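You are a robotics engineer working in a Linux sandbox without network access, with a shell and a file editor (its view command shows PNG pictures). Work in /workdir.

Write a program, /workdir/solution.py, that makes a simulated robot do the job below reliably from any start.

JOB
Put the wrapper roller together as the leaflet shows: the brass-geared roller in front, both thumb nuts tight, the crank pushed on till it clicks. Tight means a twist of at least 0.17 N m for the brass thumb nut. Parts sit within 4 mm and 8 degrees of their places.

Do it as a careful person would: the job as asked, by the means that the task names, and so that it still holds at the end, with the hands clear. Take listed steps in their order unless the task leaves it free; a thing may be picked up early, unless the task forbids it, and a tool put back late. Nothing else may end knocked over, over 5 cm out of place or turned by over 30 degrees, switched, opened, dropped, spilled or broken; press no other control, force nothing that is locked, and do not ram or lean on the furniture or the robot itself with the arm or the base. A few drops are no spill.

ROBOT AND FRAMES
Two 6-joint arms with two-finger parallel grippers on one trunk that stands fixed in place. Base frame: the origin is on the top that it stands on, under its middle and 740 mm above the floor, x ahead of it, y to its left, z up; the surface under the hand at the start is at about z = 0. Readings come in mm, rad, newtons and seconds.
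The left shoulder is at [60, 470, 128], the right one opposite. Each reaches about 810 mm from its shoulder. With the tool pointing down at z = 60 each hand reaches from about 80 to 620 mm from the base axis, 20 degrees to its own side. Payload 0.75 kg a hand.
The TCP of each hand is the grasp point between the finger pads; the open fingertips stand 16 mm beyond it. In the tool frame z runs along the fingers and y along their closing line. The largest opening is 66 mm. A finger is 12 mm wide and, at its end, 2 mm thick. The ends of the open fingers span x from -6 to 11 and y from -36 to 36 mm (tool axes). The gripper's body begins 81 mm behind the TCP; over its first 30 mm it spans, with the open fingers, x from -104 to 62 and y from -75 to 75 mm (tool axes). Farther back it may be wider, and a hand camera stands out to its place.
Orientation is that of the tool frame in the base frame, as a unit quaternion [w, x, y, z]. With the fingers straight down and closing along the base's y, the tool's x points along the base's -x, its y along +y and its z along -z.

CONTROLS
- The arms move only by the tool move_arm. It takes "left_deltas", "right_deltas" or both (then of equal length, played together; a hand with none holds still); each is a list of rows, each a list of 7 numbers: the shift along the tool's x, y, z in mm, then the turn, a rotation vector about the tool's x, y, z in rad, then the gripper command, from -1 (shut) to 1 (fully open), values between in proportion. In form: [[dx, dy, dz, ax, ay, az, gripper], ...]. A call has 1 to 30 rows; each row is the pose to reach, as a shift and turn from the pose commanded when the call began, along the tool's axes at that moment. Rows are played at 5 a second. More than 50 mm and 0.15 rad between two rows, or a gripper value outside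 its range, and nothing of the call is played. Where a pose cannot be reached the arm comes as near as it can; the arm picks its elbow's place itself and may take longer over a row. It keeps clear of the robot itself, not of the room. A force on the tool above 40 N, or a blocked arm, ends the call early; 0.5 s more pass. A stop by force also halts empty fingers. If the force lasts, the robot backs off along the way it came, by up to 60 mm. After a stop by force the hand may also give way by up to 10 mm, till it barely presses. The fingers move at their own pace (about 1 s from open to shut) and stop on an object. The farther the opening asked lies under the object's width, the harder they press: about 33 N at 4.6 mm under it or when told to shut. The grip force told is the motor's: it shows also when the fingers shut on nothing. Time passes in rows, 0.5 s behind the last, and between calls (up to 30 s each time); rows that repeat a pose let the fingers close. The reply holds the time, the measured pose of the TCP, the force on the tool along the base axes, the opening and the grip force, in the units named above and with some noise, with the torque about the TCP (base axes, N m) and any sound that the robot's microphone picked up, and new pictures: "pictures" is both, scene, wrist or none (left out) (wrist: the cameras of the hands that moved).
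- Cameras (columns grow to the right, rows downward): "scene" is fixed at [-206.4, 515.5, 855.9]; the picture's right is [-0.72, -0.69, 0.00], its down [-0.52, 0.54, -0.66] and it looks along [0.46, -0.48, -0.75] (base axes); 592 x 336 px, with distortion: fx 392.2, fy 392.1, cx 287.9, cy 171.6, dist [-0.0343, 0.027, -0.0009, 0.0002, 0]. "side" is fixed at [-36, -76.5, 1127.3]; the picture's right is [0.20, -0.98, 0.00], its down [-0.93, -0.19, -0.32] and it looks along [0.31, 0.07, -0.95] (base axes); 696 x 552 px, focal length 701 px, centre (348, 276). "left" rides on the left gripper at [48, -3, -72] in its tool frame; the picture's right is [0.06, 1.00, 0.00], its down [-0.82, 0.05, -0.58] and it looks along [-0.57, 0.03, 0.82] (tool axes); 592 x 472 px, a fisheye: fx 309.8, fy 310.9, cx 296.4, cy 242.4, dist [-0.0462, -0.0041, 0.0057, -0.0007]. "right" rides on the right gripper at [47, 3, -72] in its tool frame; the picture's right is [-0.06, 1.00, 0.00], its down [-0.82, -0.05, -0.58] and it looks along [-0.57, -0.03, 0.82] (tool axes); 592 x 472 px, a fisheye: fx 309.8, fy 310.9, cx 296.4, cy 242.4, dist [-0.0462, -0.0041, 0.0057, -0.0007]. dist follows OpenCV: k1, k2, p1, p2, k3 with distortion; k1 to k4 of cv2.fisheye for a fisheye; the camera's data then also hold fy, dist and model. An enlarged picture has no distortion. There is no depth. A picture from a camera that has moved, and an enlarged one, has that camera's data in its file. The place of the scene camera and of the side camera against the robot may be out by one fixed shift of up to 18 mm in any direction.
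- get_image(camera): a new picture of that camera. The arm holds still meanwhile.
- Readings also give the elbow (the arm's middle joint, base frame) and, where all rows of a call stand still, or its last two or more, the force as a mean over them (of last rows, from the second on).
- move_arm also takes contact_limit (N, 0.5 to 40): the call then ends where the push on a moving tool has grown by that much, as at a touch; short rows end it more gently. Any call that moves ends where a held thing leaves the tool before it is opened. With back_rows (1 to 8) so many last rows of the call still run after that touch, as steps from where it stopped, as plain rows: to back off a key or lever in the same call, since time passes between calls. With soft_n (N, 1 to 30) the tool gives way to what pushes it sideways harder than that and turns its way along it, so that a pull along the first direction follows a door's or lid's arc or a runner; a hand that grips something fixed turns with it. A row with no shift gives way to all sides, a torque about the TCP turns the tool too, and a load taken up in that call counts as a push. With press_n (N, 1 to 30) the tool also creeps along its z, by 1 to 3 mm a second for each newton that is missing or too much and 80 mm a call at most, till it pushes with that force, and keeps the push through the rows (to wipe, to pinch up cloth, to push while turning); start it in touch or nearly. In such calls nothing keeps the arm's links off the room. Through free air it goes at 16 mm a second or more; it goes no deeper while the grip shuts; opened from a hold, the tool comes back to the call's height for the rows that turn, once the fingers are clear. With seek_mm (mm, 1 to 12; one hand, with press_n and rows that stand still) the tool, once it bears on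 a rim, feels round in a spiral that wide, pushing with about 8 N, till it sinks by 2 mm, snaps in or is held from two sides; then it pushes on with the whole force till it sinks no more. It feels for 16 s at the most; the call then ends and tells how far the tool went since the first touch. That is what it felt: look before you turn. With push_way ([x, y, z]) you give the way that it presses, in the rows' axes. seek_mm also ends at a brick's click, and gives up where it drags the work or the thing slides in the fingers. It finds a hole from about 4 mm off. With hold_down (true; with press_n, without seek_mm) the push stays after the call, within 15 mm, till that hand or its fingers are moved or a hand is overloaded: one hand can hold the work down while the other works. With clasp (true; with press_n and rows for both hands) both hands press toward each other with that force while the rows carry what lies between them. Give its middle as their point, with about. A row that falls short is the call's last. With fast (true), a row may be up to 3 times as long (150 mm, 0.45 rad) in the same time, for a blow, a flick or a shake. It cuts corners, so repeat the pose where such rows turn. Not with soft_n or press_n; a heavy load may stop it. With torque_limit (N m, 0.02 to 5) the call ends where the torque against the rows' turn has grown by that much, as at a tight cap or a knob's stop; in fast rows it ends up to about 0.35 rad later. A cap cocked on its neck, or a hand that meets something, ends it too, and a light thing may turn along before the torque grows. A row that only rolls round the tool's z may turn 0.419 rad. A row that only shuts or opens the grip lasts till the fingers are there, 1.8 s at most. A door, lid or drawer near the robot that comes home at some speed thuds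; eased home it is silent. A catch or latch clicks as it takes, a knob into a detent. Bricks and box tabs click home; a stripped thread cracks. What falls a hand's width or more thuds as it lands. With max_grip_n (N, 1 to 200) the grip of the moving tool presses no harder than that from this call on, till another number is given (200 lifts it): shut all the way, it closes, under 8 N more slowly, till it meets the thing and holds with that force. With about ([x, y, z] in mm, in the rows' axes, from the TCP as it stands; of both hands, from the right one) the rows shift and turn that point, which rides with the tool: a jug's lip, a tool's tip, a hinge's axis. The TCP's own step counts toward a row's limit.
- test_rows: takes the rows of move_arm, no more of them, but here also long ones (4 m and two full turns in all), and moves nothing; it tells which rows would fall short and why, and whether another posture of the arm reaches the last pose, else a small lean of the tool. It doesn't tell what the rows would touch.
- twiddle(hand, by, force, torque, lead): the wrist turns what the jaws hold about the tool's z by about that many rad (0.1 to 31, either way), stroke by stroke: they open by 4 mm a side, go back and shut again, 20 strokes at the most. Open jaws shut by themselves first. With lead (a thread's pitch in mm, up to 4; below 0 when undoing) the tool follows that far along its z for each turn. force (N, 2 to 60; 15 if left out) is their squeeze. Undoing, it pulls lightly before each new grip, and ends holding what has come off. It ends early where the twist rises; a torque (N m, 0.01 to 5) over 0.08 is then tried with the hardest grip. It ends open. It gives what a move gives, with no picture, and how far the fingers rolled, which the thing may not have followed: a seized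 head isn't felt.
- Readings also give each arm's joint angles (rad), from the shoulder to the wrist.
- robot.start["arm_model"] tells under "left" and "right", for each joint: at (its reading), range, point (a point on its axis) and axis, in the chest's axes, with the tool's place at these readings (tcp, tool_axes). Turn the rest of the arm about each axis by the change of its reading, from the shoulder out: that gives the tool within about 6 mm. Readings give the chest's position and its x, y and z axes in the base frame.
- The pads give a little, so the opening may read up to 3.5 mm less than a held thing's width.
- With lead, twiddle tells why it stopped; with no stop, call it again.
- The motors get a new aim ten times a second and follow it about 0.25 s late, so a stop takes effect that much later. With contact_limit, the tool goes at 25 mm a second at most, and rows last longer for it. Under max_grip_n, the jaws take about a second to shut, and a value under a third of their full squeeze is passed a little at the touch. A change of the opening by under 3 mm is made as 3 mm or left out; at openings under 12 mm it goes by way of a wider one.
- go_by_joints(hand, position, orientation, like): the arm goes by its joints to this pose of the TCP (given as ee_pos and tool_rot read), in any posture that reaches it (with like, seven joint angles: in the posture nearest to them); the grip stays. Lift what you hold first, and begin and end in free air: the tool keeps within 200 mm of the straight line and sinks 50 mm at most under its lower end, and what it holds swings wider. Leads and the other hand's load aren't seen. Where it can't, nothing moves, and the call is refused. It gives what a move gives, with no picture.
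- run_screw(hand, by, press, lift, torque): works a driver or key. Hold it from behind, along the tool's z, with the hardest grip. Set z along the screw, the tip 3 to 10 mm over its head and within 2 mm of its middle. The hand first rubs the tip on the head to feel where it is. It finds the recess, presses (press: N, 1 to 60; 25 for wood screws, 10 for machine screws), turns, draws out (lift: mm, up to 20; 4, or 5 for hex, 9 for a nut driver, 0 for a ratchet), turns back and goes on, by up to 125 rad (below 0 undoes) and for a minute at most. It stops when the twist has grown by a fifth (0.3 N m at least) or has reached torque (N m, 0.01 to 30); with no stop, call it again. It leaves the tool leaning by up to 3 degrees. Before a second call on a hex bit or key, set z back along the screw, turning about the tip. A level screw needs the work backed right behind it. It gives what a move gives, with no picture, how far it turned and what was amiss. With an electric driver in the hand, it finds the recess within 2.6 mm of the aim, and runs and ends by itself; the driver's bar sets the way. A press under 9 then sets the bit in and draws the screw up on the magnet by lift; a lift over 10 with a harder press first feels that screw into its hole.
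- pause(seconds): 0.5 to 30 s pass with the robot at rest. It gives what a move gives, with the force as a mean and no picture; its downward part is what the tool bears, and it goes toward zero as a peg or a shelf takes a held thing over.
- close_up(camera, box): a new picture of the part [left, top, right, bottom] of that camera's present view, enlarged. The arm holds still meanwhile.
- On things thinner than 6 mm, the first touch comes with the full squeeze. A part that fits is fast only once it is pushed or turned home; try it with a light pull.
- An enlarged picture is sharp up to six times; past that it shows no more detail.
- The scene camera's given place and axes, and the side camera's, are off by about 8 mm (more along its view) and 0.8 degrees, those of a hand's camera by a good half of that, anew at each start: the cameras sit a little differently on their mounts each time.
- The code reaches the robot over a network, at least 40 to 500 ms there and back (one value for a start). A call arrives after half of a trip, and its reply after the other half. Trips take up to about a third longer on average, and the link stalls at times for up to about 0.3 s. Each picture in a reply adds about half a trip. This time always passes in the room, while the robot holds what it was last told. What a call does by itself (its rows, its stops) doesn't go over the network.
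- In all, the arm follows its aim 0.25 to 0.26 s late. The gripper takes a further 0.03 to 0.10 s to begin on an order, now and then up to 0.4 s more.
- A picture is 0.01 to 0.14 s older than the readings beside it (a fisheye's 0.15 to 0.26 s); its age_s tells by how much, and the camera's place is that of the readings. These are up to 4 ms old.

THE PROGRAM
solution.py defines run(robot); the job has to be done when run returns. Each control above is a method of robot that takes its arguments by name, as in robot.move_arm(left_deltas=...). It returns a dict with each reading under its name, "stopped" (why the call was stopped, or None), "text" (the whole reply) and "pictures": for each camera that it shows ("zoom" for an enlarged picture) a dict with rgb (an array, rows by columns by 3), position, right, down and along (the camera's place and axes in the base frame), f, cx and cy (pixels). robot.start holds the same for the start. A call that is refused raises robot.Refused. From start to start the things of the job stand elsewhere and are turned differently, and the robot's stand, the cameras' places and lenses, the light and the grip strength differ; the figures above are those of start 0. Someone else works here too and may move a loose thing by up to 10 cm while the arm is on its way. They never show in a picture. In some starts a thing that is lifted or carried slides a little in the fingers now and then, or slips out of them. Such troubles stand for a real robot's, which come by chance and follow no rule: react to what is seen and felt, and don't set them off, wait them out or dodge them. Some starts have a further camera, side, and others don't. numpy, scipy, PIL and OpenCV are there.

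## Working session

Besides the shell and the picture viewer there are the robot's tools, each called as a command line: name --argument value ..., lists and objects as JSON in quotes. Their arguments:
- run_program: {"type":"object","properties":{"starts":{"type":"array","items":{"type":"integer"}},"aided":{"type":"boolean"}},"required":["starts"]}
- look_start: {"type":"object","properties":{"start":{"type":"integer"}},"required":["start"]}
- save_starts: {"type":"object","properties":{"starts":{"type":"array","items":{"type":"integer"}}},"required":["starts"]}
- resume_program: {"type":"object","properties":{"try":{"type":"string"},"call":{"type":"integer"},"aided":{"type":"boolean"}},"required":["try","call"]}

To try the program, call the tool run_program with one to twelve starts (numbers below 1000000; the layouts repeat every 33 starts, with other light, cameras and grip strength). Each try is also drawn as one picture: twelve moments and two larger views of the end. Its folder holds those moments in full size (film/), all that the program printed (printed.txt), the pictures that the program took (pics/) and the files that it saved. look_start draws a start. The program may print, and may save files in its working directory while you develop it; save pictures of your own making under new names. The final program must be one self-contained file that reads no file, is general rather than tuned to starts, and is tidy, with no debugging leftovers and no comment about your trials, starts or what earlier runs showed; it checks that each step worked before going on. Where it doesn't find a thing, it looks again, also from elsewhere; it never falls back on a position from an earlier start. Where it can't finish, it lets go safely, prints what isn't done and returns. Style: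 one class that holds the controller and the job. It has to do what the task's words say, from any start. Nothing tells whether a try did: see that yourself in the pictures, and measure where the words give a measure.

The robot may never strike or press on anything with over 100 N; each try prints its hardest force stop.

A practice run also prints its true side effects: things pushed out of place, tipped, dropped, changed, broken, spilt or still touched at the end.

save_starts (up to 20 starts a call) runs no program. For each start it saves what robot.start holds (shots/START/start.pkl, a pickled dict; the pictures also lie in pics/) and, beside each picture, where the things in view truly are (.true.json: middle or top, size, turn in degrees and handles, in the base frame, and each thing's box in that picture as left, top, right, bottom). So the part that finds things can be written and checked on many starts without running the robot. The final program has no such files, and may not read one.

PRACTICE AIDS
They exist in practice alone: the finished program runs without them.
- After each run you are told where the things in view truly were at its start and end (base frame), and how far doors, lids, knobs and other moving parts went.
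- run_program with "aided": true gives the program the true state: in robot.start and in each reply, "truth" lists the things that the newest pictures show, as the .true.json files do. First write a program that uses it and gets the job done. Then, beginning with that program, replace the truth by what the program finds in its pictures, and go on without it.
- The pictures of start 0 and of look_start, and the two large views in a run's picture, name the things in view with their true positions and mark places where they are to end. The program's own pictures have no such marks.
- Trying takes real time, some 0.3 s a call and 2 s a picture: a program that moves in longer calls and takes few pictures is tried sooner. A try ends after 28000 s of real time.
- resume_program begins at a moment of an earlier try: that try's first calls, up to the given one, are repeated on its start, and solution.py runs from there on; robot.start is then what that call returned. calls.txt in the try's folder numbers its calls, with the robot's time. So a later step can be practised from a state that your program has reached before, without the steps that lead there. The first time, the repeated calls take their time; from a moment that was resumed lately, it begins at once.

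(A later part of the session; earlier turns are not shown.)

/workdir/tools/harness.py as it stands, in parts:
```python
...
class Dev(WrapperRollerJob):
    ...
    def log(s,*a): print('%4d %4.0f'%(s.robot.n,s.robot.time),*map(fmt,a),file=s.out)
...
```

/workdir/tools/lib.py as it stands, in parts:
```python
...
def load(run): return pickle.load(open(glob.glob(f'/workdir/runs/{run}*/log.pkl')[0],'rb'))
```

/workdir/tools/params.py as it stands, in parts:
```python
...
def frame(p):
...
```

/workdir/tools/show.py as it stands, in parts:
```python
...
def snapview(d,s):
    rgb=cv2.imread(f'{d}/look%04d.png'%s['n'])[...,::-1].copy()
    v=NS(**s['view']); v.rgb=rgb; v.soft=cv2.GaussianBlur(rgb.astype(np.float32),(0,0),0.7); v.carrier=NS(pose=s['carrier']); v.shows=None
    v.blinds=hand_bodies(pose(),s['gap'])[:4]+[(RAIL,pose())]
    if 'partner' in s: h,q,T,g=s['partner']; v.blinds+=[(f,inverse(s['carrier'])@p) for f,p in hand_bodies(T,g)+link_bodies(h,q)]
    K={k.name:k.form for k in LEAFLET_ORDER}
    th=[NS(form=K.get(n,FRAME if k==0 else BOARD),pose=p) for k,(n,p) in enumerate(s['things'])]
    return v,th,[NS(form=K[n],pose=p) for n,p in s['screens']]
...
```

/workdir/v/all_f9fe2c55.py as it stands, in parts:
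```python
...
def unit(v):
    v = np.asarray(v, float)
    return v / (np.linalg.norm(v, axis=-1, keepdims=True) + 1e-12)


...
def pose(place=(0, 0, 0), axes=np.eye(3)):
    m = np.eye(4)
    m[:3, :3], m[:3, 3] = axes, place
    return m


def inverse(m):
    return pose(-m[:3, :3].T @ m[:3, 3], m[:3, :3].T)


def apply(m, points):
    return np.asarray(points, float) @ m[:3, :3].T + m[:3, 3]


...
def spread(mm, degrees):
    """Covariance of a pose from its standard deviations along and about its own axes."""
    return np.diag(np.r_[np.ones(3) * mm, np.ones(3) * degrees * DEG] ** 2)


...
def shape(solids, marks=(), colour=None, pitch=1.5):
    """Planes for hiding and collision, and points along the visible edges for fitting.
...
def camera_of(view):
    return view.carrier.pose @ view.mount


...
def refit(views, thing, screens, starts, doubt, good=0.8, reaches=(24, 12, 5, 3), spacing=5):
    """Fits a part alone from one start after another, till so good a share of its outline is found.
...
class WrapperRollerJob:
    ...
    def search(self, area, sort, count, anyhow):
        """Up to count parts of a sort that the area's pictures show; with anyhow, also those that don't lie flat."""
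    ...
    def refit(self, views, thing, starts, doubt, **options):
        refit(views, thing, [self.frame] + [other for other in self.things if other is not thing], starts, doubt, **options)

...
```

```bash
cd /workdir && cat tools/bartest.py; cat tools/harness.py; cat tools/frommark.py; cat tools/show.py
```

```text
import sys; sys.path.insert(0,'/workdir/tools')
from frommark import *
import re
for d in sorted(sum((glob.glob('runs/%s*'%a) for a in sys.argv[1:]),[])):
    S=pickle.load(open(d+'/dev.pkl','rb'))['snaps']; L=open(d+'/log.txt').read().split('\n'); part=None; out=[]; seen=set()
    for l in L:
        m=re.search(r'(DELIVER|PLAN) (\w+)',l)
        if m: part=m.group(2)
        if part!='bar' or not ('  hold' in l or 'left at' in l) or 'T[' not in l: continue
        n=int(l.split()[0]); sn=[x for x in S if x['n'] in(n,n-1) and any(t[0]=='bar' for t in x['things'])]
        sn=list({x['n']:x for x in sn}.values())
        if not sn: continue
        views=[snapview(d,x)[0] for x in sn]; x=sn[-1]
        K={k.name:k for k in LEAFLET_ORDER}
        s=Dev.__new__(Dev); s.frame=NS(form=FRAME,pose=x['things'][0][1]); s.things=[NS(form=K[a].form,pose=p) for a,p in x['screens']]
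        bar=NS(form=BAR.form,pose=x['things'][2][1]); c=apply(inverse(s.frame.pose),bar.pose[:3,3])
        Ts=[np.array(eval(t)) for t in re.findall(r'T(\[[^\]]*\])',l)]; T=min(Ts,key=lambda t:np.linalg.norm(t-c))
        if abs(T[0])>45: continue
        p0=bar.pose; res=[]
        for off in (0,12,-12):
            bar.pose=p0; f=s.sort_out_bar(views,bar,moved(p0,(T[1]-c[1]+off)*s.frame.pose[:3,1]))
            res.append(apply(inverse(s.frame.pose),bar.pose[:3,3])[1]-T[1])
            if not off: e=max(a for a,b in f)
        out.append('%s%d %.0f>%s e%.1f'%('h' if 'hold' in l else 'S',n,c[1]-T[1],'/'.join('%.0f'%r for r in res),e))
    print(d[5:],' '.join(out).replace('-0','0'),flush=True)
"""dev harness: logs, checkpoints"""
import sys,time,pickle,traceback
sys.path.insert(0,'/workdir/tools')
import lib
from lib import *
def fmt(a):
    if isinstance(a,(float,np.floating)): return '%.2f'%a
    if isinstance(a,np.ndarray) and a.shape==(6,): return '['+' '.join('%.1f'%x for x in a*[1,1,1,57.3,57.3,57.3])+']'
    if isinstance(a,np.ndarray) and a.shape==(4,4): return fmt(twist_of(a))
    if isinstance(a,(list,tuple,np.ndarray)): return '['+' '.join(fmt(x) for x in a)+']'
    return str(a)
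class Spy:
    def __init__(s,robot): s.r=robot; s.n=0; s.pics=0; s.truth=robot.start.get('truth'); s.start=robot.start; s.Refused=robot.Refused; s.time=0; s.last=None
    def __getattr__(s,name):
        f=getattr(s.r,name)
        def call(**kw):
            s.n+=1; r=f(**kw); s.time=r.get('time_s',s.time); s.last=r
            if r.get('pictures'): s.pics+=1
            odd=[l for l in r.get('text','').split('\n') if l.split(':')[0] not in s.start and not any(w in l for w in ('stops so far','mean force','joints allow','stopped in row'))]
            keys=[(k,r[k]) for k in r if k not in s.start and not any(w in k for w in ('stops so far','mean force','joints allow','stopped in row'))]
            if (odd or keys) and name!='get_image': print('%4d %4.0f'%(s.n,s.time),'ODD',name,odd,keys,file=s.out)
            if r.get('truth'): s.truth=r['truth']
            return r
        return call
class Dev(WrapperRollerJob):
    def __init__(s,robot):
        s.out=open('log.txt','w',buffering=1); s.traces=[]; s.snaps=[]; s.t0=time.time()
        spy=Spy(robot); spy.out=s.out; super().__init__(spy)
    def log(s,*a): print('%4d %4.0f'%(s.robot.n,s.robot.time),*map(fmt,a),file=s.out)
    def trace(s,arm,learn): s.traces.append(dict(n=s.robot.n,hand=arm.hand,goal=arm.goal,q=arm.q,cmd=arm.command,learn=learn,sag=arm.sag,ways=arm.ways,held=arm.held.sort.name if arm.held else None,force=s.reply[arm.hand+'_ft_force']))
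    def keep(s,v):
        v.n=s.robot.n; cv2.imwrite('look%04d.png'%v.n,v.rgb[...,::-1])
    def snap(s,views,things,expected):
        th=[s.frame,s.board,*things]
        s.log('  study',' '.join('%s%d %s'%(v.carrier.arm.hand[0],v.n,fmt(twist_of(inverse(e)@v.carrier.pose))) for v,e in zip(views,expected)),' '.join('%s:%.2f/%d'%(t.sort.name[:5] if hasattr(t,'sort') else 'fb'[t is s.board],getattr(t,'support',0),getattr(t,'count',0)) for t in th))
        for view,e in zip(views,expected):
            p=s.other(view.carrier.arm)
            s.snaps.append(dict(n=view.n,view={k:v for k,v in vars(view).items() if k not in('rgb','soft','blinds','carrier','shows')},carrier=view.carrier.pose,q=view.carrier.q,gap=view.carrier.gap,hand=view.carrier.arm.hand,expected=e,partner=(p.hand,p.q,s.tool(p),p.gap),
            things=[(t.sort.name if hasattr(t,'sort') else 'board',t.pose) for t in th],screens=[(t.sort.name,t.pose) for t in s.things if not any(t is o for o in things)]))
    def true(s,name):
        """true place of things of that name, in the true frame's axes"""
        T=s.robot.truth or []; fr=[t for t in T if 'frame' in t['name']]
        if not fr: return None
        R=turn(Z*(fr[0]['yaw']+90)*DEG); o=np.array(fr[0]['centre'])-R@(0,14,77)
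        return ' '.join('T%s yaw %d tilt %d'%(np.round(R.T@(np.array(t['centre'])-o)).astype(int).tolist(),t['yaw'],t['tilt']) for t in T if name.split()[0] in t['name'].split())+' frame %s %d'%(fr[0]['centre'][:2],fr[0]['yaw'])
    def mark(s,name):
        s.log('MARK',name)
        def th(t): return dict(sort=t.sort.name,pose=t.pose,seat=t.seat,**{k:v for k,v in vars(t).items() if k in('tight','done','tries','origin','propped')})
        idx=lambda t:None if t is None else [k for k,o in enumerate(s.things) if o is t][0]
        st=dict(things=[th(t) for t in s.things],frame=s.frame.pose,fcov=s.frame.covariance,board=s.board.pose,arms=[{**vars(a),'held':idx(a.held),'view':NS(**{**vars(a.view),'soft':None,'blinds':(),'carrier':None})} for a in s.arms],n=s.robot.n,time=s.robot.time,name=name,clicked=s.clicked,last_place=s.last_place)
        pickle.dump(st,open('mark_%04d.pkl'%s.robot.n,'wb'))
    def resume(s):
        """restores the state saved at the moment robot.start is from"""
        st0=s.robot.start
        if st0['time_s']<1: return False
        for f in sorted(glob.glob('/workdir/runs/*/mark_*.pkl'))[::-1]:
            st=pickle.load(open(f,'rb'))
            if abs(st['time']-st0['time_s'])<0.6 and all(np.abs(a['read'][:3,3]-st0[a['hand']+'_ee_pos']).max()<1.5 for a in st['arms']): break
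        else: raise Exception('no mark for %s'%st0['time_s'])
        K={k.name:k for k in LEAFLET_ORDER}
        s.things=[NS(**{'tight':False,'propped':False,'origin':t['pose'],**t,'sort':K[t['sort']],'form':K[t['sort']].form}) for t in st['things']]
        s.frame=NS(form=FRAME,pose=st['frame'],covariance=st['fcov'],support=0,count=0); s.board=NS(form=BOARD,pose=st['board'],support=0,count=0)
        s.last_place=st.get('last_place'); s.arms=[NS(**{'misses':[],'grasp':NS(width=a.get('width'),cost=0),**a,'held':None if a['held'] is None else s.things[a['held']]}) for a in st['arms']]
        s.clicked=st.get('clicked',False); s.robot.n=st['n']; s.robot.time=st['time']; s.note(st0); s.log('resumed',f,st['name']); return True
    def go(s):
        try:
            if not s.resume(): s.run()
            else:
                try:
                    for sort in LEAFLET_ORDER: s.mount(sort)
                except (RuntimeError,LookupError) as e: print('Stopped:',e)
                s.withdraw(); print([sort.name for sort in LEAFLET_ORDER if not s.done(sort)])
        except Exception: s.log(traceback.format_exc()[-1500:]); print(traceback.format_exc()[-300:])
        finally: s.save()
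    def save(s):
        pickle.dump(dict(traces=s.traces,snaps=s.snaps),open('dev.pkl','wb'))
        print('calls',s.robot.n,'pics',s.robot.pics,'real %.0f cpu %.0f'%(time.time()-s.t0,time.process_time()))
"""job(run, n): a Dev job in the state of a mark, without a robot"""
import sys; sys.path.insert(0,'/workdir/tools')
from harness import *
def job(run,n):
    st=pickle.load(open(glob.glob('/workdir/runs/%s*/mark_%04d.pkl'%(run,n))[0],'rb'))
    s=Dev.__new__(Dev); s.robot=NS(n=n,time=0,truth=None); s.out=sys.stdout; s.snaps=[]; s.traces=[]; s.last_place=None
    K={k.name:k for k in LEAFLET_ORDER}
    s.things=[NS(**{'tight':False,'propped':False,'origin':t['pose'],**t,'sort':K[t['sort']],'form':K[t['sort']].form}) for t in st['things']]
    s.frame=NS(form=FRAME,pose=st['frame'],covariance=st['fcov'],support=0,count=0); s.board=NS(form=BOARD,pose=st['board'],support=0,count=0)
    s.arms=[NS(**{'misses':[],'grasp':NS(width=a.get('width'),cost=0),**a,'held':None if a['held'] is None else s.things[a['held']]}) for a in st['arms']]
    return s
from show import snapview
def survey_of(run):
    """job after bearings, and the survey views"""
    d=glob.glob('/workdir/runs/%s*'%run)[0]; n=int(sorted(glob.glob(d+'/mark_*.pkl'))[0][-8:-4]); s=job(run,n)
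    S={x['n']:x for x in pickle.load(open(d+'/dev.pkl','rb'))['snaps'] if x['n']<=n}
    return s,[snapview(d,x)[0] for x in S.values()]
"""show.py run n1 n2 ... : overlays of the last study of those looks"""
import sys; sys.path.insert(0,'/workdir/tools')
from lib import *
def snapview(d,s):
    rgb=cv2.imread(f'{d}/look%04d.png'%s['n'])[...,::-1].copy()
    v=NS(**s['view']); v.rgb=rgb; v.soft=cv2.GaussianBlur(rgb.astype(np.float32),(0,0),0.7); v.carrier=NS(pose=s['carrier']); v.shows=None
    v.blinds=hand_bodies(pose(),s['gap'])[:4]+[(RAIL,pose())]
    if 'partner' in s: h,q,T,g=s['partner']; v.blinds+=[(f,inverse(s['carrier'])@p) for f,p in hand_bodies(T,g)+link_bodies(h,q)]
    K={k.name:k.form for k in LEAFLET_ORDER}
    th=[NS(form=K.get(n,FRAME if k==0 else BOARD),pose=p) for k,(n,p) in enumerate(s['things'])]
    return v,th,[NS(form=K[n],pose=p) for n,p in s['screens']]
if __name__=='__main__':
    d=glob.glob('/workdir/runs/%s*'%sys.argv[1])[0]; S=pickle.load(open(d+'/dev.pkl','rb'))['snaps']
    sc=float(os.environ.get('SC',1)); ims=[]
    for n in map(int,sys.argv[2:]):
        s=[x for x in S if x['n']==n][-1]; v,th,scr=snapview(d,s)
        im=draw(v,th,sc,screens=scr); cv2.putText(im,str(n),(5,20),0,.7,(0,255,255),2); ims.append(im)
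    montage(ims,'/workdir/v/m.png',min(len(ims),int(os.environ.get('COLS',3))),1)
```

```bash
cd /workdir && for r in runs/04[13]_*; do echo -n "$r: "; awk '/DELIVER bar/{f=1} /PLAN/{f=0} f&&/hold/{print}' $r/log.txt | python3 -c "
import sys,re
out=[]
for l in sys.stdin:
    at=[float(x) for x in re.search(r'at \[([^\]]*)\]',l).group(1).split()]
    ts=[[float(x) for x in m.split(',')] for m in re.findall(r'T\[([^\]]*)\]',l)]
    if not ts: continue
    t=min(ts,key=lambda t:abs(t[0]-at[0])+abs(t[1]-at[1])+abs(t[2]-at[2]))
    out.append('%s%+.1f'%('R' if at[0]>0 else 'F',at[1]-t[1]))
print(' '.join(out))"; done
```

```text
runs/041_start118: R+0.1 R-0.5 F+1.2 F+1.3
runs/041_start134: R-1.1 F+0.1 F+0.9
runs/041_start138: R-0.5 R+14.9 R+16.5 F+1.0
runs/041_start140: R-0.9 R-1.1 F+0.0 F-0.5
runs/041_start142: F+0.6 F+0.6 R+0.0 R+0.2
runs/041_start145: R-0.2 R+0.3 F+0.9 F+0.4
runs/041_start146: R-0.7 R+0.1 F-0.4 F-0.1
runs/041_start147: R-0.4 R-0.4 F+0.6 F+0.6
runs/041_start157: R-0.3 R-0.6 F+0.5 F+1.1
runs/041_start158: R-0.7 R+2.3 R+0.3 R-0.3 F+1.3 F+0.2
runs/043_start138: R+2.3 R+3.2 F+1.2 F+1.6
runs/043_start145: F-0.4 F-0.5 R+0.9 R+2.0
runs/043_start148: F-0.2 F+0.0 R+1.2 R+2.3
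runs/043_start149: R+0.7 R+1.8 F+0.7 F-3.4 F+0.0 F+0.0
runs/043_start150: R+1.2 R+2.3 F+0.3 F+0.1
runs/043_start152: R+0.9 R+1.9 F+0.2 F-2.6
runs/043_start153: R+2.0 R+2.1 F+1.3 F+1.3
runs/043_start154: R+1.3 R+0.8 F-0.5 F+0.0
runs/043_start155: R+0.0 R+0.3 F-0.4 F-0.6
runs/043_start175: F-0.5 F+0.3 R+0.2
```

```bash
cd /workdir && SC=1.6 COLS=2 python3 tools/show.py 043_start150 110 111 && cp v/m.png v/m1.png; ls runs/043_start150 | grep look | head -30 | tr '\n' ' '
```

```text
look0007.png look0010.png look0013.png look0016.png look0020.png look0023.png look0026.png look0029.png look0033.png look0044.png look0045.png look0051.png look0052.png look0070.png look0071.png look0086.png look0087.png look0093.png look0105.png look0106.png look0110.png look0111.png look0134.png look0135.png look0140.png look0150.png look0151.png look0160.png look0161.png look0180.png 
```

View /workdir/v/m1.png

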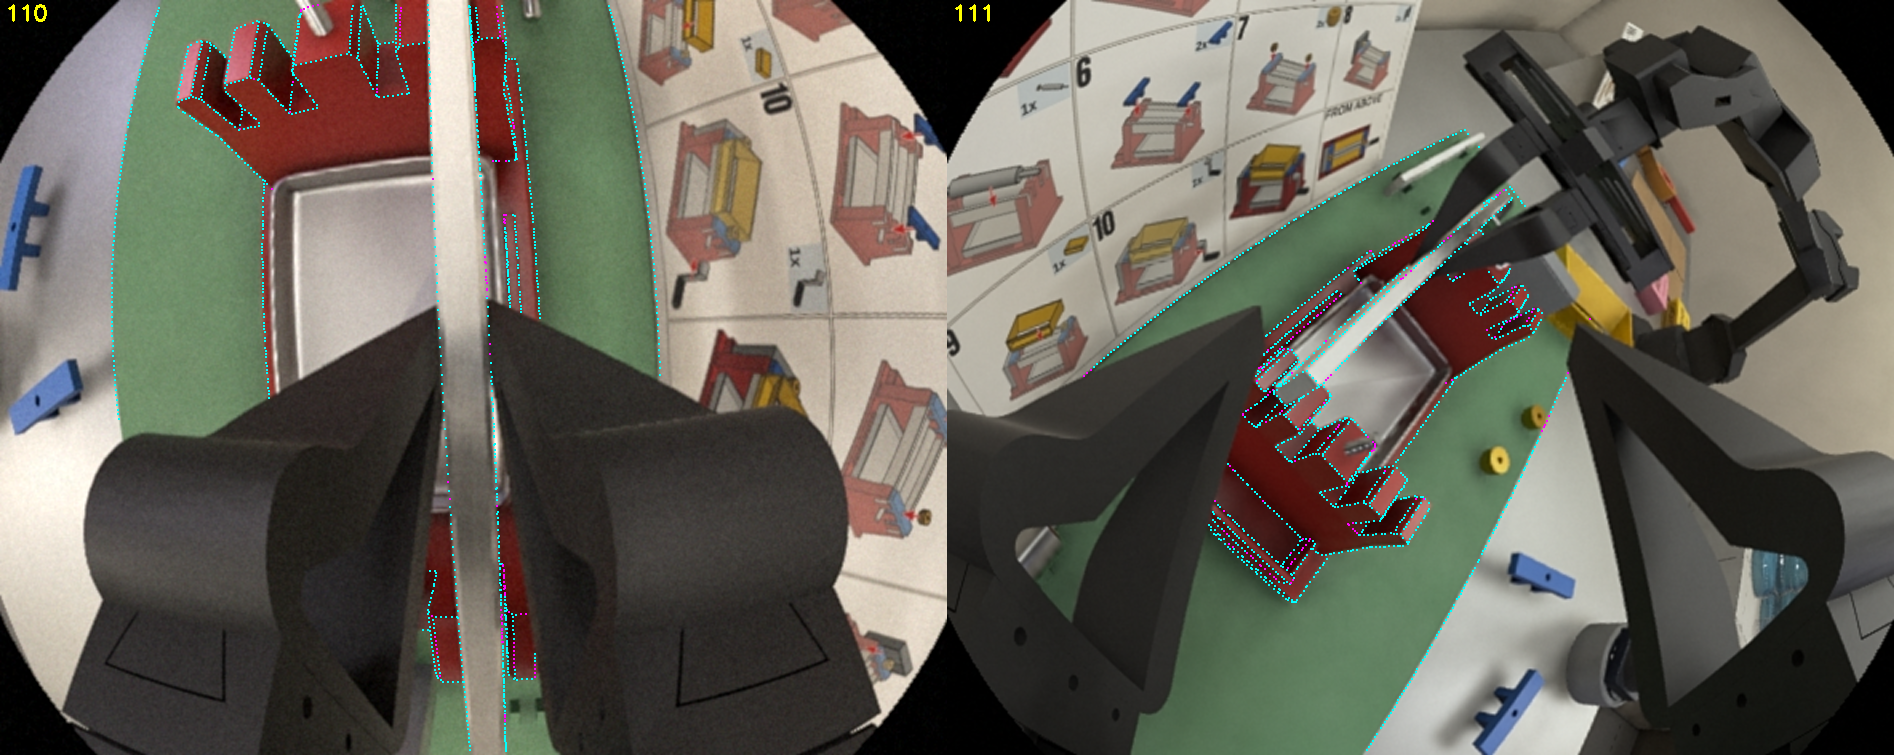

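```bash
cd /workdir && cat > /tmp/bt2.py <<'EOF'
import sys; sys.path.insert(0,'/workdir/tools')
from frommark import *
import re
cases=[]
for d in sorted(sum((glob.glob('runs/%s*'%a) for a in ('041','043')),[])):
    S=pickle.load(open(d+'/dev.pkl','rb'))['snaps']; L=open(d+'/log.txt').read().split('\n'); part=None
    for l in L:
        m=re.search(r'(DELIVER|PLAN) (\w+)',l)
        if m: part=m.group(2)
        if part!='bar' or not ('  hold' in l) or 'T[' not in l: continue
        n=int(l.split()[0]); sn=[x for x in S if x['n'] in(n,n-1) and any(t[0]=='bar' for t in x['things'])]
        sn=list({x['n']:x for x in sn}.values())
        if len(sn)<2: continue
        x=sn[-1]; c=apply(inverse(x['things'][0][1]),x['things'][2][1][:3,3])
        Ts=[np.array(eval(t)) for t in re.findall(r'T(\[[^\]]*\])',l)]; T=min(Ts,key=lambda t:np.linalg.norm(t-c))
        if abs(T[0])>45 or abs(T[1]-c[1])>6: continue
        cases.append((d,sn,T))
K={k.name:k for k in LEAFLET_ORDER}
res={}
for d,sn,T in cases:
    views=[snapview(d,x)[0] for x in sn]; x=sn[-1]
    s=Dev.__new__(Dev); s.frame=NS(form=FRAME,pose=x['things'][0][1]); s.things=[NS(form=K[a].form,pose=p) for a,p in x['screens']]
    p0=x['things'][2][1]
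    look=apply(inverse(s.frame.pose),camera_of(views[1])[:3,3])-T
    for w in (4,4.08,4.16):
        form=res.setdefault(('form',w),None) or shape([box((-w, w), (-102, 102), (-15, 15))], colour='pale'); res[('form',w)]=form
        bar=NS(form=form,pose=p0)
        s.refit(views,bar,[p0],spread(3,2),reaches=(5,3,3))
        e=apply(inverse(s.frame.pose),bar.pose[:3,3])-T
        res.setdefault((d[5:8],'R' if T[0]>0 else 'F',w),[]).append(np.r_[e,unit(look)])
for k in sorted(k for k in res if k[0]!='form'):
    a=np.array(res[k]); print(k,len(a),'mean',a.mean(0).round(2),'sd',a.std(0)[:3].round(2))
EOF
python3 /tmp/bt2.py
```

```text
('041', 'F', 4) 19 mean [0.07 0.6  0.76 0.32 0.95 0.05] sd [0.67 0.64 0.45]
('041', 'F', 4.08) 19 mean [0.04 0.53 0.71 0.32 0.95 0.05] sd [0.68 0.61 0.44]
('041', 'F', 4.16) 19 mean [0.04 0.45 0.63 0.32 0.95 0.05] sd [0.66 0.62 0.42]
('041', 'R', 4) 20 mean [ 0.74 -0.21  0.44 -0.43  0.63  0.27] sd [0.41 0.73 0.7 ]
('041', 'R', 4.08) 20 mean [ 0.72 -0.23  0.37 -0.43  0.63  0.27] sd [0.43 0.75 0.65]
('041', 'R', 4.16) 20 mean [ 0.8  -0.3   0.27 -0.43  0.63  0.27] sd [0.43 0.81 0.67]
('043', 'F', 4) 22 mean [ 0.15 -0.08  0.98 -0.19  0.56  0.64] sd [0.31 1.27 1.52]
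('043', 'F', 4.08) 22 mean [ 0.13 -0.47  0.51 -0.19  0.56  0.64] sd [0.33 1.4  1.31]
('043', 'F', 4.16) 22 mean [ 0.12 -0.88  0.05 -0.19  0.56  0.64] sd [0.36 1.59 1.25]
('043', 'R', 4) 19 mean [0.62 1.66 2.28 0.04 0.77 0.64] sd [0.33 0.89 1.53]
('043', 'R', 4.08) 19 mean [0.55 0.89 1.24 0.04 0.77 0.64] sd [0.31 0.92 1.49]
('043', 'R', 4.16) 19 mean [0.5  0.15 0.22 0.04 0.77 0.64] sd [0.32 1.05 1.56]
```

```bash
cd /workdir && time python3 tools/bartest.py 041 2>&1 | cut -c1-260; grep -n "HOLD_DOUBT =\|SEAT_DOUBT =\|^SLIDES" src/*.py
```

```text
Traceback (most recent call last):
  File "/workdir/tools/bartest.py", line 21, in <module>
    bar.pose=p0; f=s.sort_out_bar(views,bar,moved(p0,(T[1]-c[1]+off)*s.frame.pose[:3,1]))
                   ~~~~~~~~~~~~~~^^^^^^^^^^^^^^^^^^^^^^^^^^^^^^^^^^^^^^^^^^^^^^^^^^^^^^^^
  File "/workdir/v/all_f9fe2c55.py", line 1529, in sort_out_bar
    self.log('  ends', bar.ends, (inverse(expected) @ bar.pose)[1, 3])  # DEV
    ~~~~~~~~^^^^^^^^^^^^^^^^^^^^^^^^^^^^^^^^^^^^^^^^^^^^^^^^^^^^^^^^^^
  File "/workdir/tools/harness.py", line 29, in log
    def log(s,*a): print('%4d %4.0f'%(s.robot.n,s.robot.time),*map(fmt,a),file=s.out)
                                      ^^^^^^^
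AttributeError: 'Dev' object has no attribute 'robot'
src/e_control.py:11:SEAT_DOUBT = spread((1.5, 1.5, 0.5), (0.4, 0.4, 1))
src/e_control.py:15:HOLD_DOUBT = spread((3, 1, 3), (1.2, 6, 1.5))
src/e_control.py:16:SLIDES = [np.zeros(6)] + [s * np.array(slide) for slide in ((0, 0, 0, 0, 0.2, 0), (0, 0, 7, 0, 0, 0), (7, 0, 0, 0, 0, 0),
real	0m1.310s
user	0m1.732s
sys	0m0.102s
```

```bash
cd /workdir && cat src/e_control.py | head -270
```

```text
# ---------------------------------------------------------------- the controller and the job

FRAME_DOUBT, FRAME_CREEP = spread((1.5, 1.5, 0.1), (0.04, 0.04, 0.6)), spread((0.15, 0.15, 0.01), (0.01, 0.01, 0.05))
FRAME_LOST = spread((15, 15, 0.1), (0.04, 0.04, 6))
SURVEY = [((370, 120), -55), ((210, 110), -80), ((470, 330), -20), ((240, 330), -45)]
TABLE, MIDDLE = ((20, -600), (680, 600)), ((200, -250), (600, 250))
SPOTS = [(x, y) for x in (-135, -165, -105, -240) for y in (0, 50, -50, 100, -100)]
BACK, LIFT, PATIENCE = 30.0, 30.0, 8
SEAT_DOUBT = spread((1.5, 1.5, 0.5), (0.4, 0.4, 1))
FEELING = np.array([(0, 0), (1.3, 0), (0, 1.3), (-1.3, 0), (0, -1.3)])
WOUND_BACK, STROKE, SNUG, PROOFS = 2.75, 5.2, 0.13, (0.26, 0.24, 0.22, 0.2)
HANGING = [pose((0, -out, 1), turn(X * droop * DEG)) for out, droop in ((8, 8), (13, 16), (0, 0))]
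HOLD_DOUBT = spread((3, 1, 3), (1.2, 6, 1.5))
SLIDES = [np.zeros(6)] + [s * np.array(slide) for slide in ((0, 0, 0, 0, 0.2, 0), (0, 0, 7, 0, 0, 0), (7, 0, 0, 0, 0, 0),
                                                            (0, 0, 0, 0.2, 0, 0), (0, 0, 0, 0, 0.45, 0)) for s in BOTH]


def strain(q):
    """A cost for postures that are stretched out or near a joint's limit."""
    return 12 * max(0, 0.9 - q[2]) ** 2 + 10 * np.maximum(0, 0.15 - np.minimum(q - JOINT_LOW, JOINT_HIGH - q)).sum()


def flat(place):
    """The nearest pose that is level on the table."""
    return pose(place[:3, 3] * (1, 1, 0), turn(Z * np.arctan2(place[1, 0], place[0, 0])))


def apart(one, other, lever=40.0):
    """How far two poses differ, in mm; a turn counts by what it moves at the end of lever."""
    twist = twist_of(inverse(one) @ other)
    return np.hypot(np.linalg.norm(twist[:3]), lever * np.linalg.norm(twist[3:]))


def aimed(axes, target, distance):
    """The tool pose with these axes at which the camera has a point well in view, so far away."""
    return pose(target - axes @ (distance * unit((-0.36, 0, 0.93)) + (48, 0, -72)), axes)


def seated(sort, seat, place):
    """Whether a part at this place is well within what counts as that seat; a nut may be anywhere on its thread."""
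    miss = inverse(seat) @ place
    axes, shift = miss[:3, :3], apply(miss, sort.form.centre) - sort.form.centre
    angle = np.linalg.norm(turn_of(axes)) if sort.spin is None else np.arccos(min(1, sort.spin @ axes @ sort.spin))
    if sort is NUT:
        return np.linalg.norm(shift - Z * np.clip(shift[2], -THREAD, 0)) < sort.leeway and angle < 14 * DEG
    return np.linalg.norm(shift) < sort.leeway and angle < 6 * DEG


def between(one, other, share):
    return one @ step(twist_of(inverse(one) @ other) * share)


class WrapperRollerJob:
    """Puts the wrapper roller together. A step that goes wrong raises RuntimeError and is tried anew."""

    def __init__(self, robot):
        self.robot, self.things, self.clicked = robot, [], False
        self.board = self.frame = self.last_place = None
        self.arms = [SimpleNamespace(hand=hand, error=np.zeros(24), doubt=FIRST_DOUBT.copy(), sag=FIRST_SAG,
                                     q=None, opening=WIDEST, held=None, hold=None, mount=None, way_out=[], misses=[])
                     for hand in HANDS]
        self.note(robot.start)

    # ------------------------------------------------------------ readings

    def note(self, reply):
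        """Takes over the readings of a reply; what is known of an arm's local error fades as it moves."""
        self.reply = reply
        self.clicked |= any(sound in str(reply.get('heard')) for sound in ('snap', 'click'))
        for arm in self.arms:
            w, x, y, z = reply[arm.hand + '_tool_rot']
            arm.read = pose(reply[arm.hand + '_ee_pos'], Rotation.from_quat([x, y, z, w]).as_matrix())
            arm.joints, arm.gap = list(reply[arm.hand + '_joint angles']), reply[arm.hand + '_finger_gap']
            q = np.delete(arm.joints, 2)
            slope, miss = jacobian(arm.hand, q)[:3], twist_of(inverse(forward(arm.hand, q)[0]) @ arm.read)[:3]
            q = q + np.linalg.solve(slope.T @ slope + 3e4 * np.eye(6), slope.T @ miss)
            if arm.q is not None:
                self.fade(arm, np.linalg.norm(q - arm.q))
            arm.q = q
        return reply

    @staticmethod
    def fade(arm, amount):
        keep = np.ones(24)
        keep[LOCAL] = np.exp(-amount)
        arm.error, arm.doubt = arm.error * keep, arm.doubt * np.outer(keep, keep)
        arm.doubt[LOCAL, LOCAL] += (1 - np.exp(-2 * amount)) * LOCAL_DOUBT

    @staticmethod
    def tool(arm):
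        return true_tool(arm, arm.q)

    def other(self, arm):
        return self.arms[arm is self.arms[0]]

    # ------------------------------------------------------------ moving

    def synchronise(self, arm):
        """Makes the arm's command known by sending it to where it is; only in free air."""
        x, y, z, w = Rotation.from_matrix(arm.read[:3, :3]).as_quat()
        self.halted(arm)
        try:
            self.note(self.robot.go_by_joints(hand=arm.hand, position=arm.aim[:3, 3].tolist(),
                                              orientation=[float(v) for v in (w, x, y, z)], like=arm.joints))
        except self.robot.Refused:
            pass

    @staticmethod
    def halted(arm):
        """After a stop the command is where the arm stands."""
        arm.aim, arm.command, arm.goal, arm.ways = arm.read, arm.q, arm.q, np.zeros(6)

    def play(self, arm, commands, pace=1.0, **options):
        """Sends the arm's command through these joint angles; False if the move was stopped."""
        poses, last = [], arm.command
        for q in commands:
            count = int(np.abs(q - last).max() / (0.12 * pace)) + 1
            while True:
                rows = [forward(arm.hand, last + (q - last) * k / count)[0] for k in range(count + 1)]
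                steps = np.array([twist_of(inverse(a) @ b) for a, b in zip(rows, rows[1:])]).reshape(-1, 2, 3)
                if np.all(np.linalg.norm(steps, axis=2) < np.array([40, 0.125]) * pace):
                    break
                count += 1
            poses += rows[1:]
            last = q
        while poses:
            rows, poses = poses[:22], poses[22:]
            deltas = [[*twist_of(inverse(arm.aim) @ row).tolist(), float(2 * arm.opening / WIDEST - 1)] for row in rows]
            reply = self.note(self.robot.move_arm(**{arm.hand + '_deltas': deltas}, pictures='none', **options))
            if reply['stopped']:
                self.log('stopped', arm.hand, reply['stopped'])  # DEV
                self.halted(arm)
                return False
            arm.aim = rows[-1]
        arm.command = last
        return True

    def follow(self, arm, path, pace=1.0, learn=0.0):
        """Takes the joint readings through path; each command leads its joint by its sag and its slack in friction."""
        commands = []
        for goal in path:
            before, arm.ways = arm.ways, np.sign(goal - arm.goal) * (np.abs(goal - arm.goal) > 0.001)
            if np.any(arm.ways * before < np.abs(arm.ways)):
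                commands.append(arm.goal + arm.sag + (0.2 * before + 0.8 * arm.ways) * SLACK)
            commands.append(goal + arm.sag + arm.ways * SLACK)
            arm.goal = goal
        if not self.play(arm, commands, pace):
            raise RuntimeError(f'the {arm.hand} arm was stopped: {self.reply["stopped"]}')
        self.trace(arm, learn)  # DEV
        arm.sag = np.clip(arm.sag + learn * (arm.goal - arm.q), *SAG_LIMITS)

    def reach(self, arm, tool):
        q = nearest_readings(arm, tool)
        if apart(true_tool(arm, q), tool) > 10:
            raise RuntimeError(f'a pose is out of reach of the {arm.hand} arm')
        return q

    def line(self, arm, tool, pace=0.6, learn=0.0):
        """A straight move of the true tool."""
        start = true_tool(arm, arm.goal)
        count = int(apart(start, tool, 100) / 20) + 1
        self.follow(arm, [self.reach(arm, between(start, tool, (k + 1) / count)) for k in range(count)], pace, learn)

    def settle(self, arm, tool, way, within=0.8, points=((0, 0, 0),), tries=7):
        """Comes to a pose with every joint turning as it will on the way on, till points of the tool are so near
        their lines along that way. Tells how far off they stay."""
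        q = self.reach(arm, tool)
        onward = np.linalg.solve(jacobian(arm.hand, q + arm.error[JOINTS]), np.r_[way @ tool[:3, :3], 0, 0, 0])
        ways = np.where(onward > -0.0001, 1, -1)
        for attempt in range(tries):
            self.follow(arm, [q - ways * RUN_UP, q], learn=0.8 if attempt == 0 else 0.5)
            miss = apply(self.tool(arm), points) - apply(tool, points)
            off = np.linalg.norm(miss - 0.65 * np.outer(miss @ way, way), axis=1).max()
            if off <= within:
                break
        return off

    def relax(self, arm):
        """Takes the strain off an arm: its command goes to the middle of the band in which friction holds it."""
        arm.goal, arm.ways = arm.q, np.zeros(6)
        self.play(arm, [arm.q + arm.sag])

    def push(self, arm, tool, way, most):
        """Pushes along a line through a pose, harder and harder up to most newtons, till there is a click or the hand
        strays. Tells how far short of the pose it ends."""
        for force in range(6, most + 1, 3):
            miss = self.tool(arm)[:3, 3] - tool[:3, 3]
            if self.clicked or miss @ way > 7 or np.linalg.norm(np.cross(miss, way)) > 4.5:
                break
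            q = self.reach(arm, moved(tool, way * (miss @ way)))
            torques = jacobian(arm.hand, q)[:3].T @ (force * way @ tool[:3, :3])
            if not self.play(arm, [q + arm.sag + arm.ways * SLACK + torques / STIFFNESS], 0.3):
                break
            self.log('    push', force, self.tool(arm)[:3, 3] - tool[:3, 3], self.reply[arm.hand + '_ft_force'], self.clicked)  # DEV
        short = (tool[:3, 3] - self.tool(arm)[:3, 3]) @ way
        self.relax(arm)
        return short

    def roll(self, arm, angle, stride=0.4, **options):
        """Turns the hand about its own axis; True if the torque against it stopped the turn."""
        count = int(abs(angle) / stride) + 1
        rows = [[0, 0, 0, 0, 0, angle * (k + 1) / count, float(2 * arm.opening / WIDEST - 1)] for k in range(count)]
        stopped = self.note(self.robot.move_arm(**{arm.hand + '_deltas': rows}, pictures='none', **options))['stopped']
        self.log('    roll', angle, apply(inverse(self.frame.pose), self.tool(arm)[:3, 3]), arm.q[5], arm.gap, -np.dot(self.reply[arm.hand + '_ft_torque'], arm.read[:3, 2]), (stopped or '')[:60])  # DEV
        if stopped:
            self.halted(arm)
            self.relax(arm)
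        else:
            change = np.eye(6)[5] * SIGN[arm.hand] * angle
            arm.aim, arm.command, arm.goal = arm.aim @ pose(axes=turn(Z * angle)), arm.command + change, arm.goal + change
        return 'torque' in (stopped or '')

    def set_fingers(self, arm, opening):
        arm.opening = float(np.clip(opening, 0, WIDEST))
        self.play(arm, [arm.command])

    # ------------------------------------------------------------ keeping clear

    def bodies(self, arm, tool, gap=None, held=True):
        """The hand at a pose, with what it holds."""
        carried = [(arm.held.form, tool @ arm.hold)] if held and arm.held else []
        return hand_bodies(tool, max(arm.gap, arm.opening) if gap is None else gap) + carried

    def obstacles(self, without=()):
        known = list(FIXTURES)
        if self.frame:
            known += [(FRAME, self.frame.pose), (STUDS, self.frame.pose)]
            known += [(form, self.board.pose) for form in (BOARD, HOLDERS, LEAFLET)]
        skip = [id(thing) for thing in (*without, *(arm.held for arm in self.arms))]
        return known + [(thing.form, thing.pose) for thing in self.things if id(thing) not in skip]

    def room_for(self, arm, q, obstacles):
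        """The least gap between an arm at these readings and its surroundings."""
        bodies = self.bodies(arm, true_tool(arm, q))
        links = link_bodies(arm.hand, q + arm.error[JOINTS])
        return min(clearance(bodies, obstacles), min(lowest(*body) for body in bodies),
                   clearance(links, [body for body in obstacles if body is not own_foot(arm.hand)]))

    def raised(self, arm, q, height):
        """Readings with the tool so much higher, and nearer to the shoulder where the reach asks for it."""
        tool = true_tool(arm, q)
        inward = unit((SHOULDER[arm.hand] - tool[:3, 3]) * (1, 1, 0))
        options = (readings_for(arm, moved(tool, Z * height + inward * shift)) for shift in (0, 25, 50, 90, 140))
        return next((option for option in options if option is not None), q)

    def travel(self, arm, goal, margin=12.0):
        """Goes to these readings by the joints, over whatever is in the way."""
        partner = self.other(arm)
        obstacles = self.obstacles() + self.bodies(partner, self.tool(partner)) + link_bodies(partner.hand, partner.q)
        ends = self.room_for(arm, arm.q, obstacles), self.room_for(arm, goal, obstacles)
        best, best_path = -np.inf, None
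        heights = sorted(itertools.product((0, 40, 90, 160, 240), repeat=2), key=lambda pair: (max(pair), sum(pair)))
        for first, second, by_home in [(*pair, home) for home in (False, True) for pair in heights]:
            path = [self.raised(arm, arm.q, first)] * bool(first) + [self.home(arm)] * by_home
            path += [self.raised(arm, goal, second)] * bool(second) + [goal]
            samples = np.vstack([np.linspace(a, b, int(np.abs(b - a).max() / 0.035) + 2)[1:]
                                 for a, b in zip([arm.q] + path, path)])
            worst = np.inf
            for k in np.argsort(np.arange(len(samples)) * 0.618034 % 1):
                needed = min(margin, ends[0] - 1 + 1.5 * k, ends[1] - 1 + 1.5 * (len(samples) - 1 - k))
                worst = min(worst, self.room_for(arm, samples[k], obstacles) - needed)
                if worst < min(best, 0):
                    break
            if worst > best:
                best, best_path = worst, path
            if best >= 0:
                break
        if best < 4 - margin:
```

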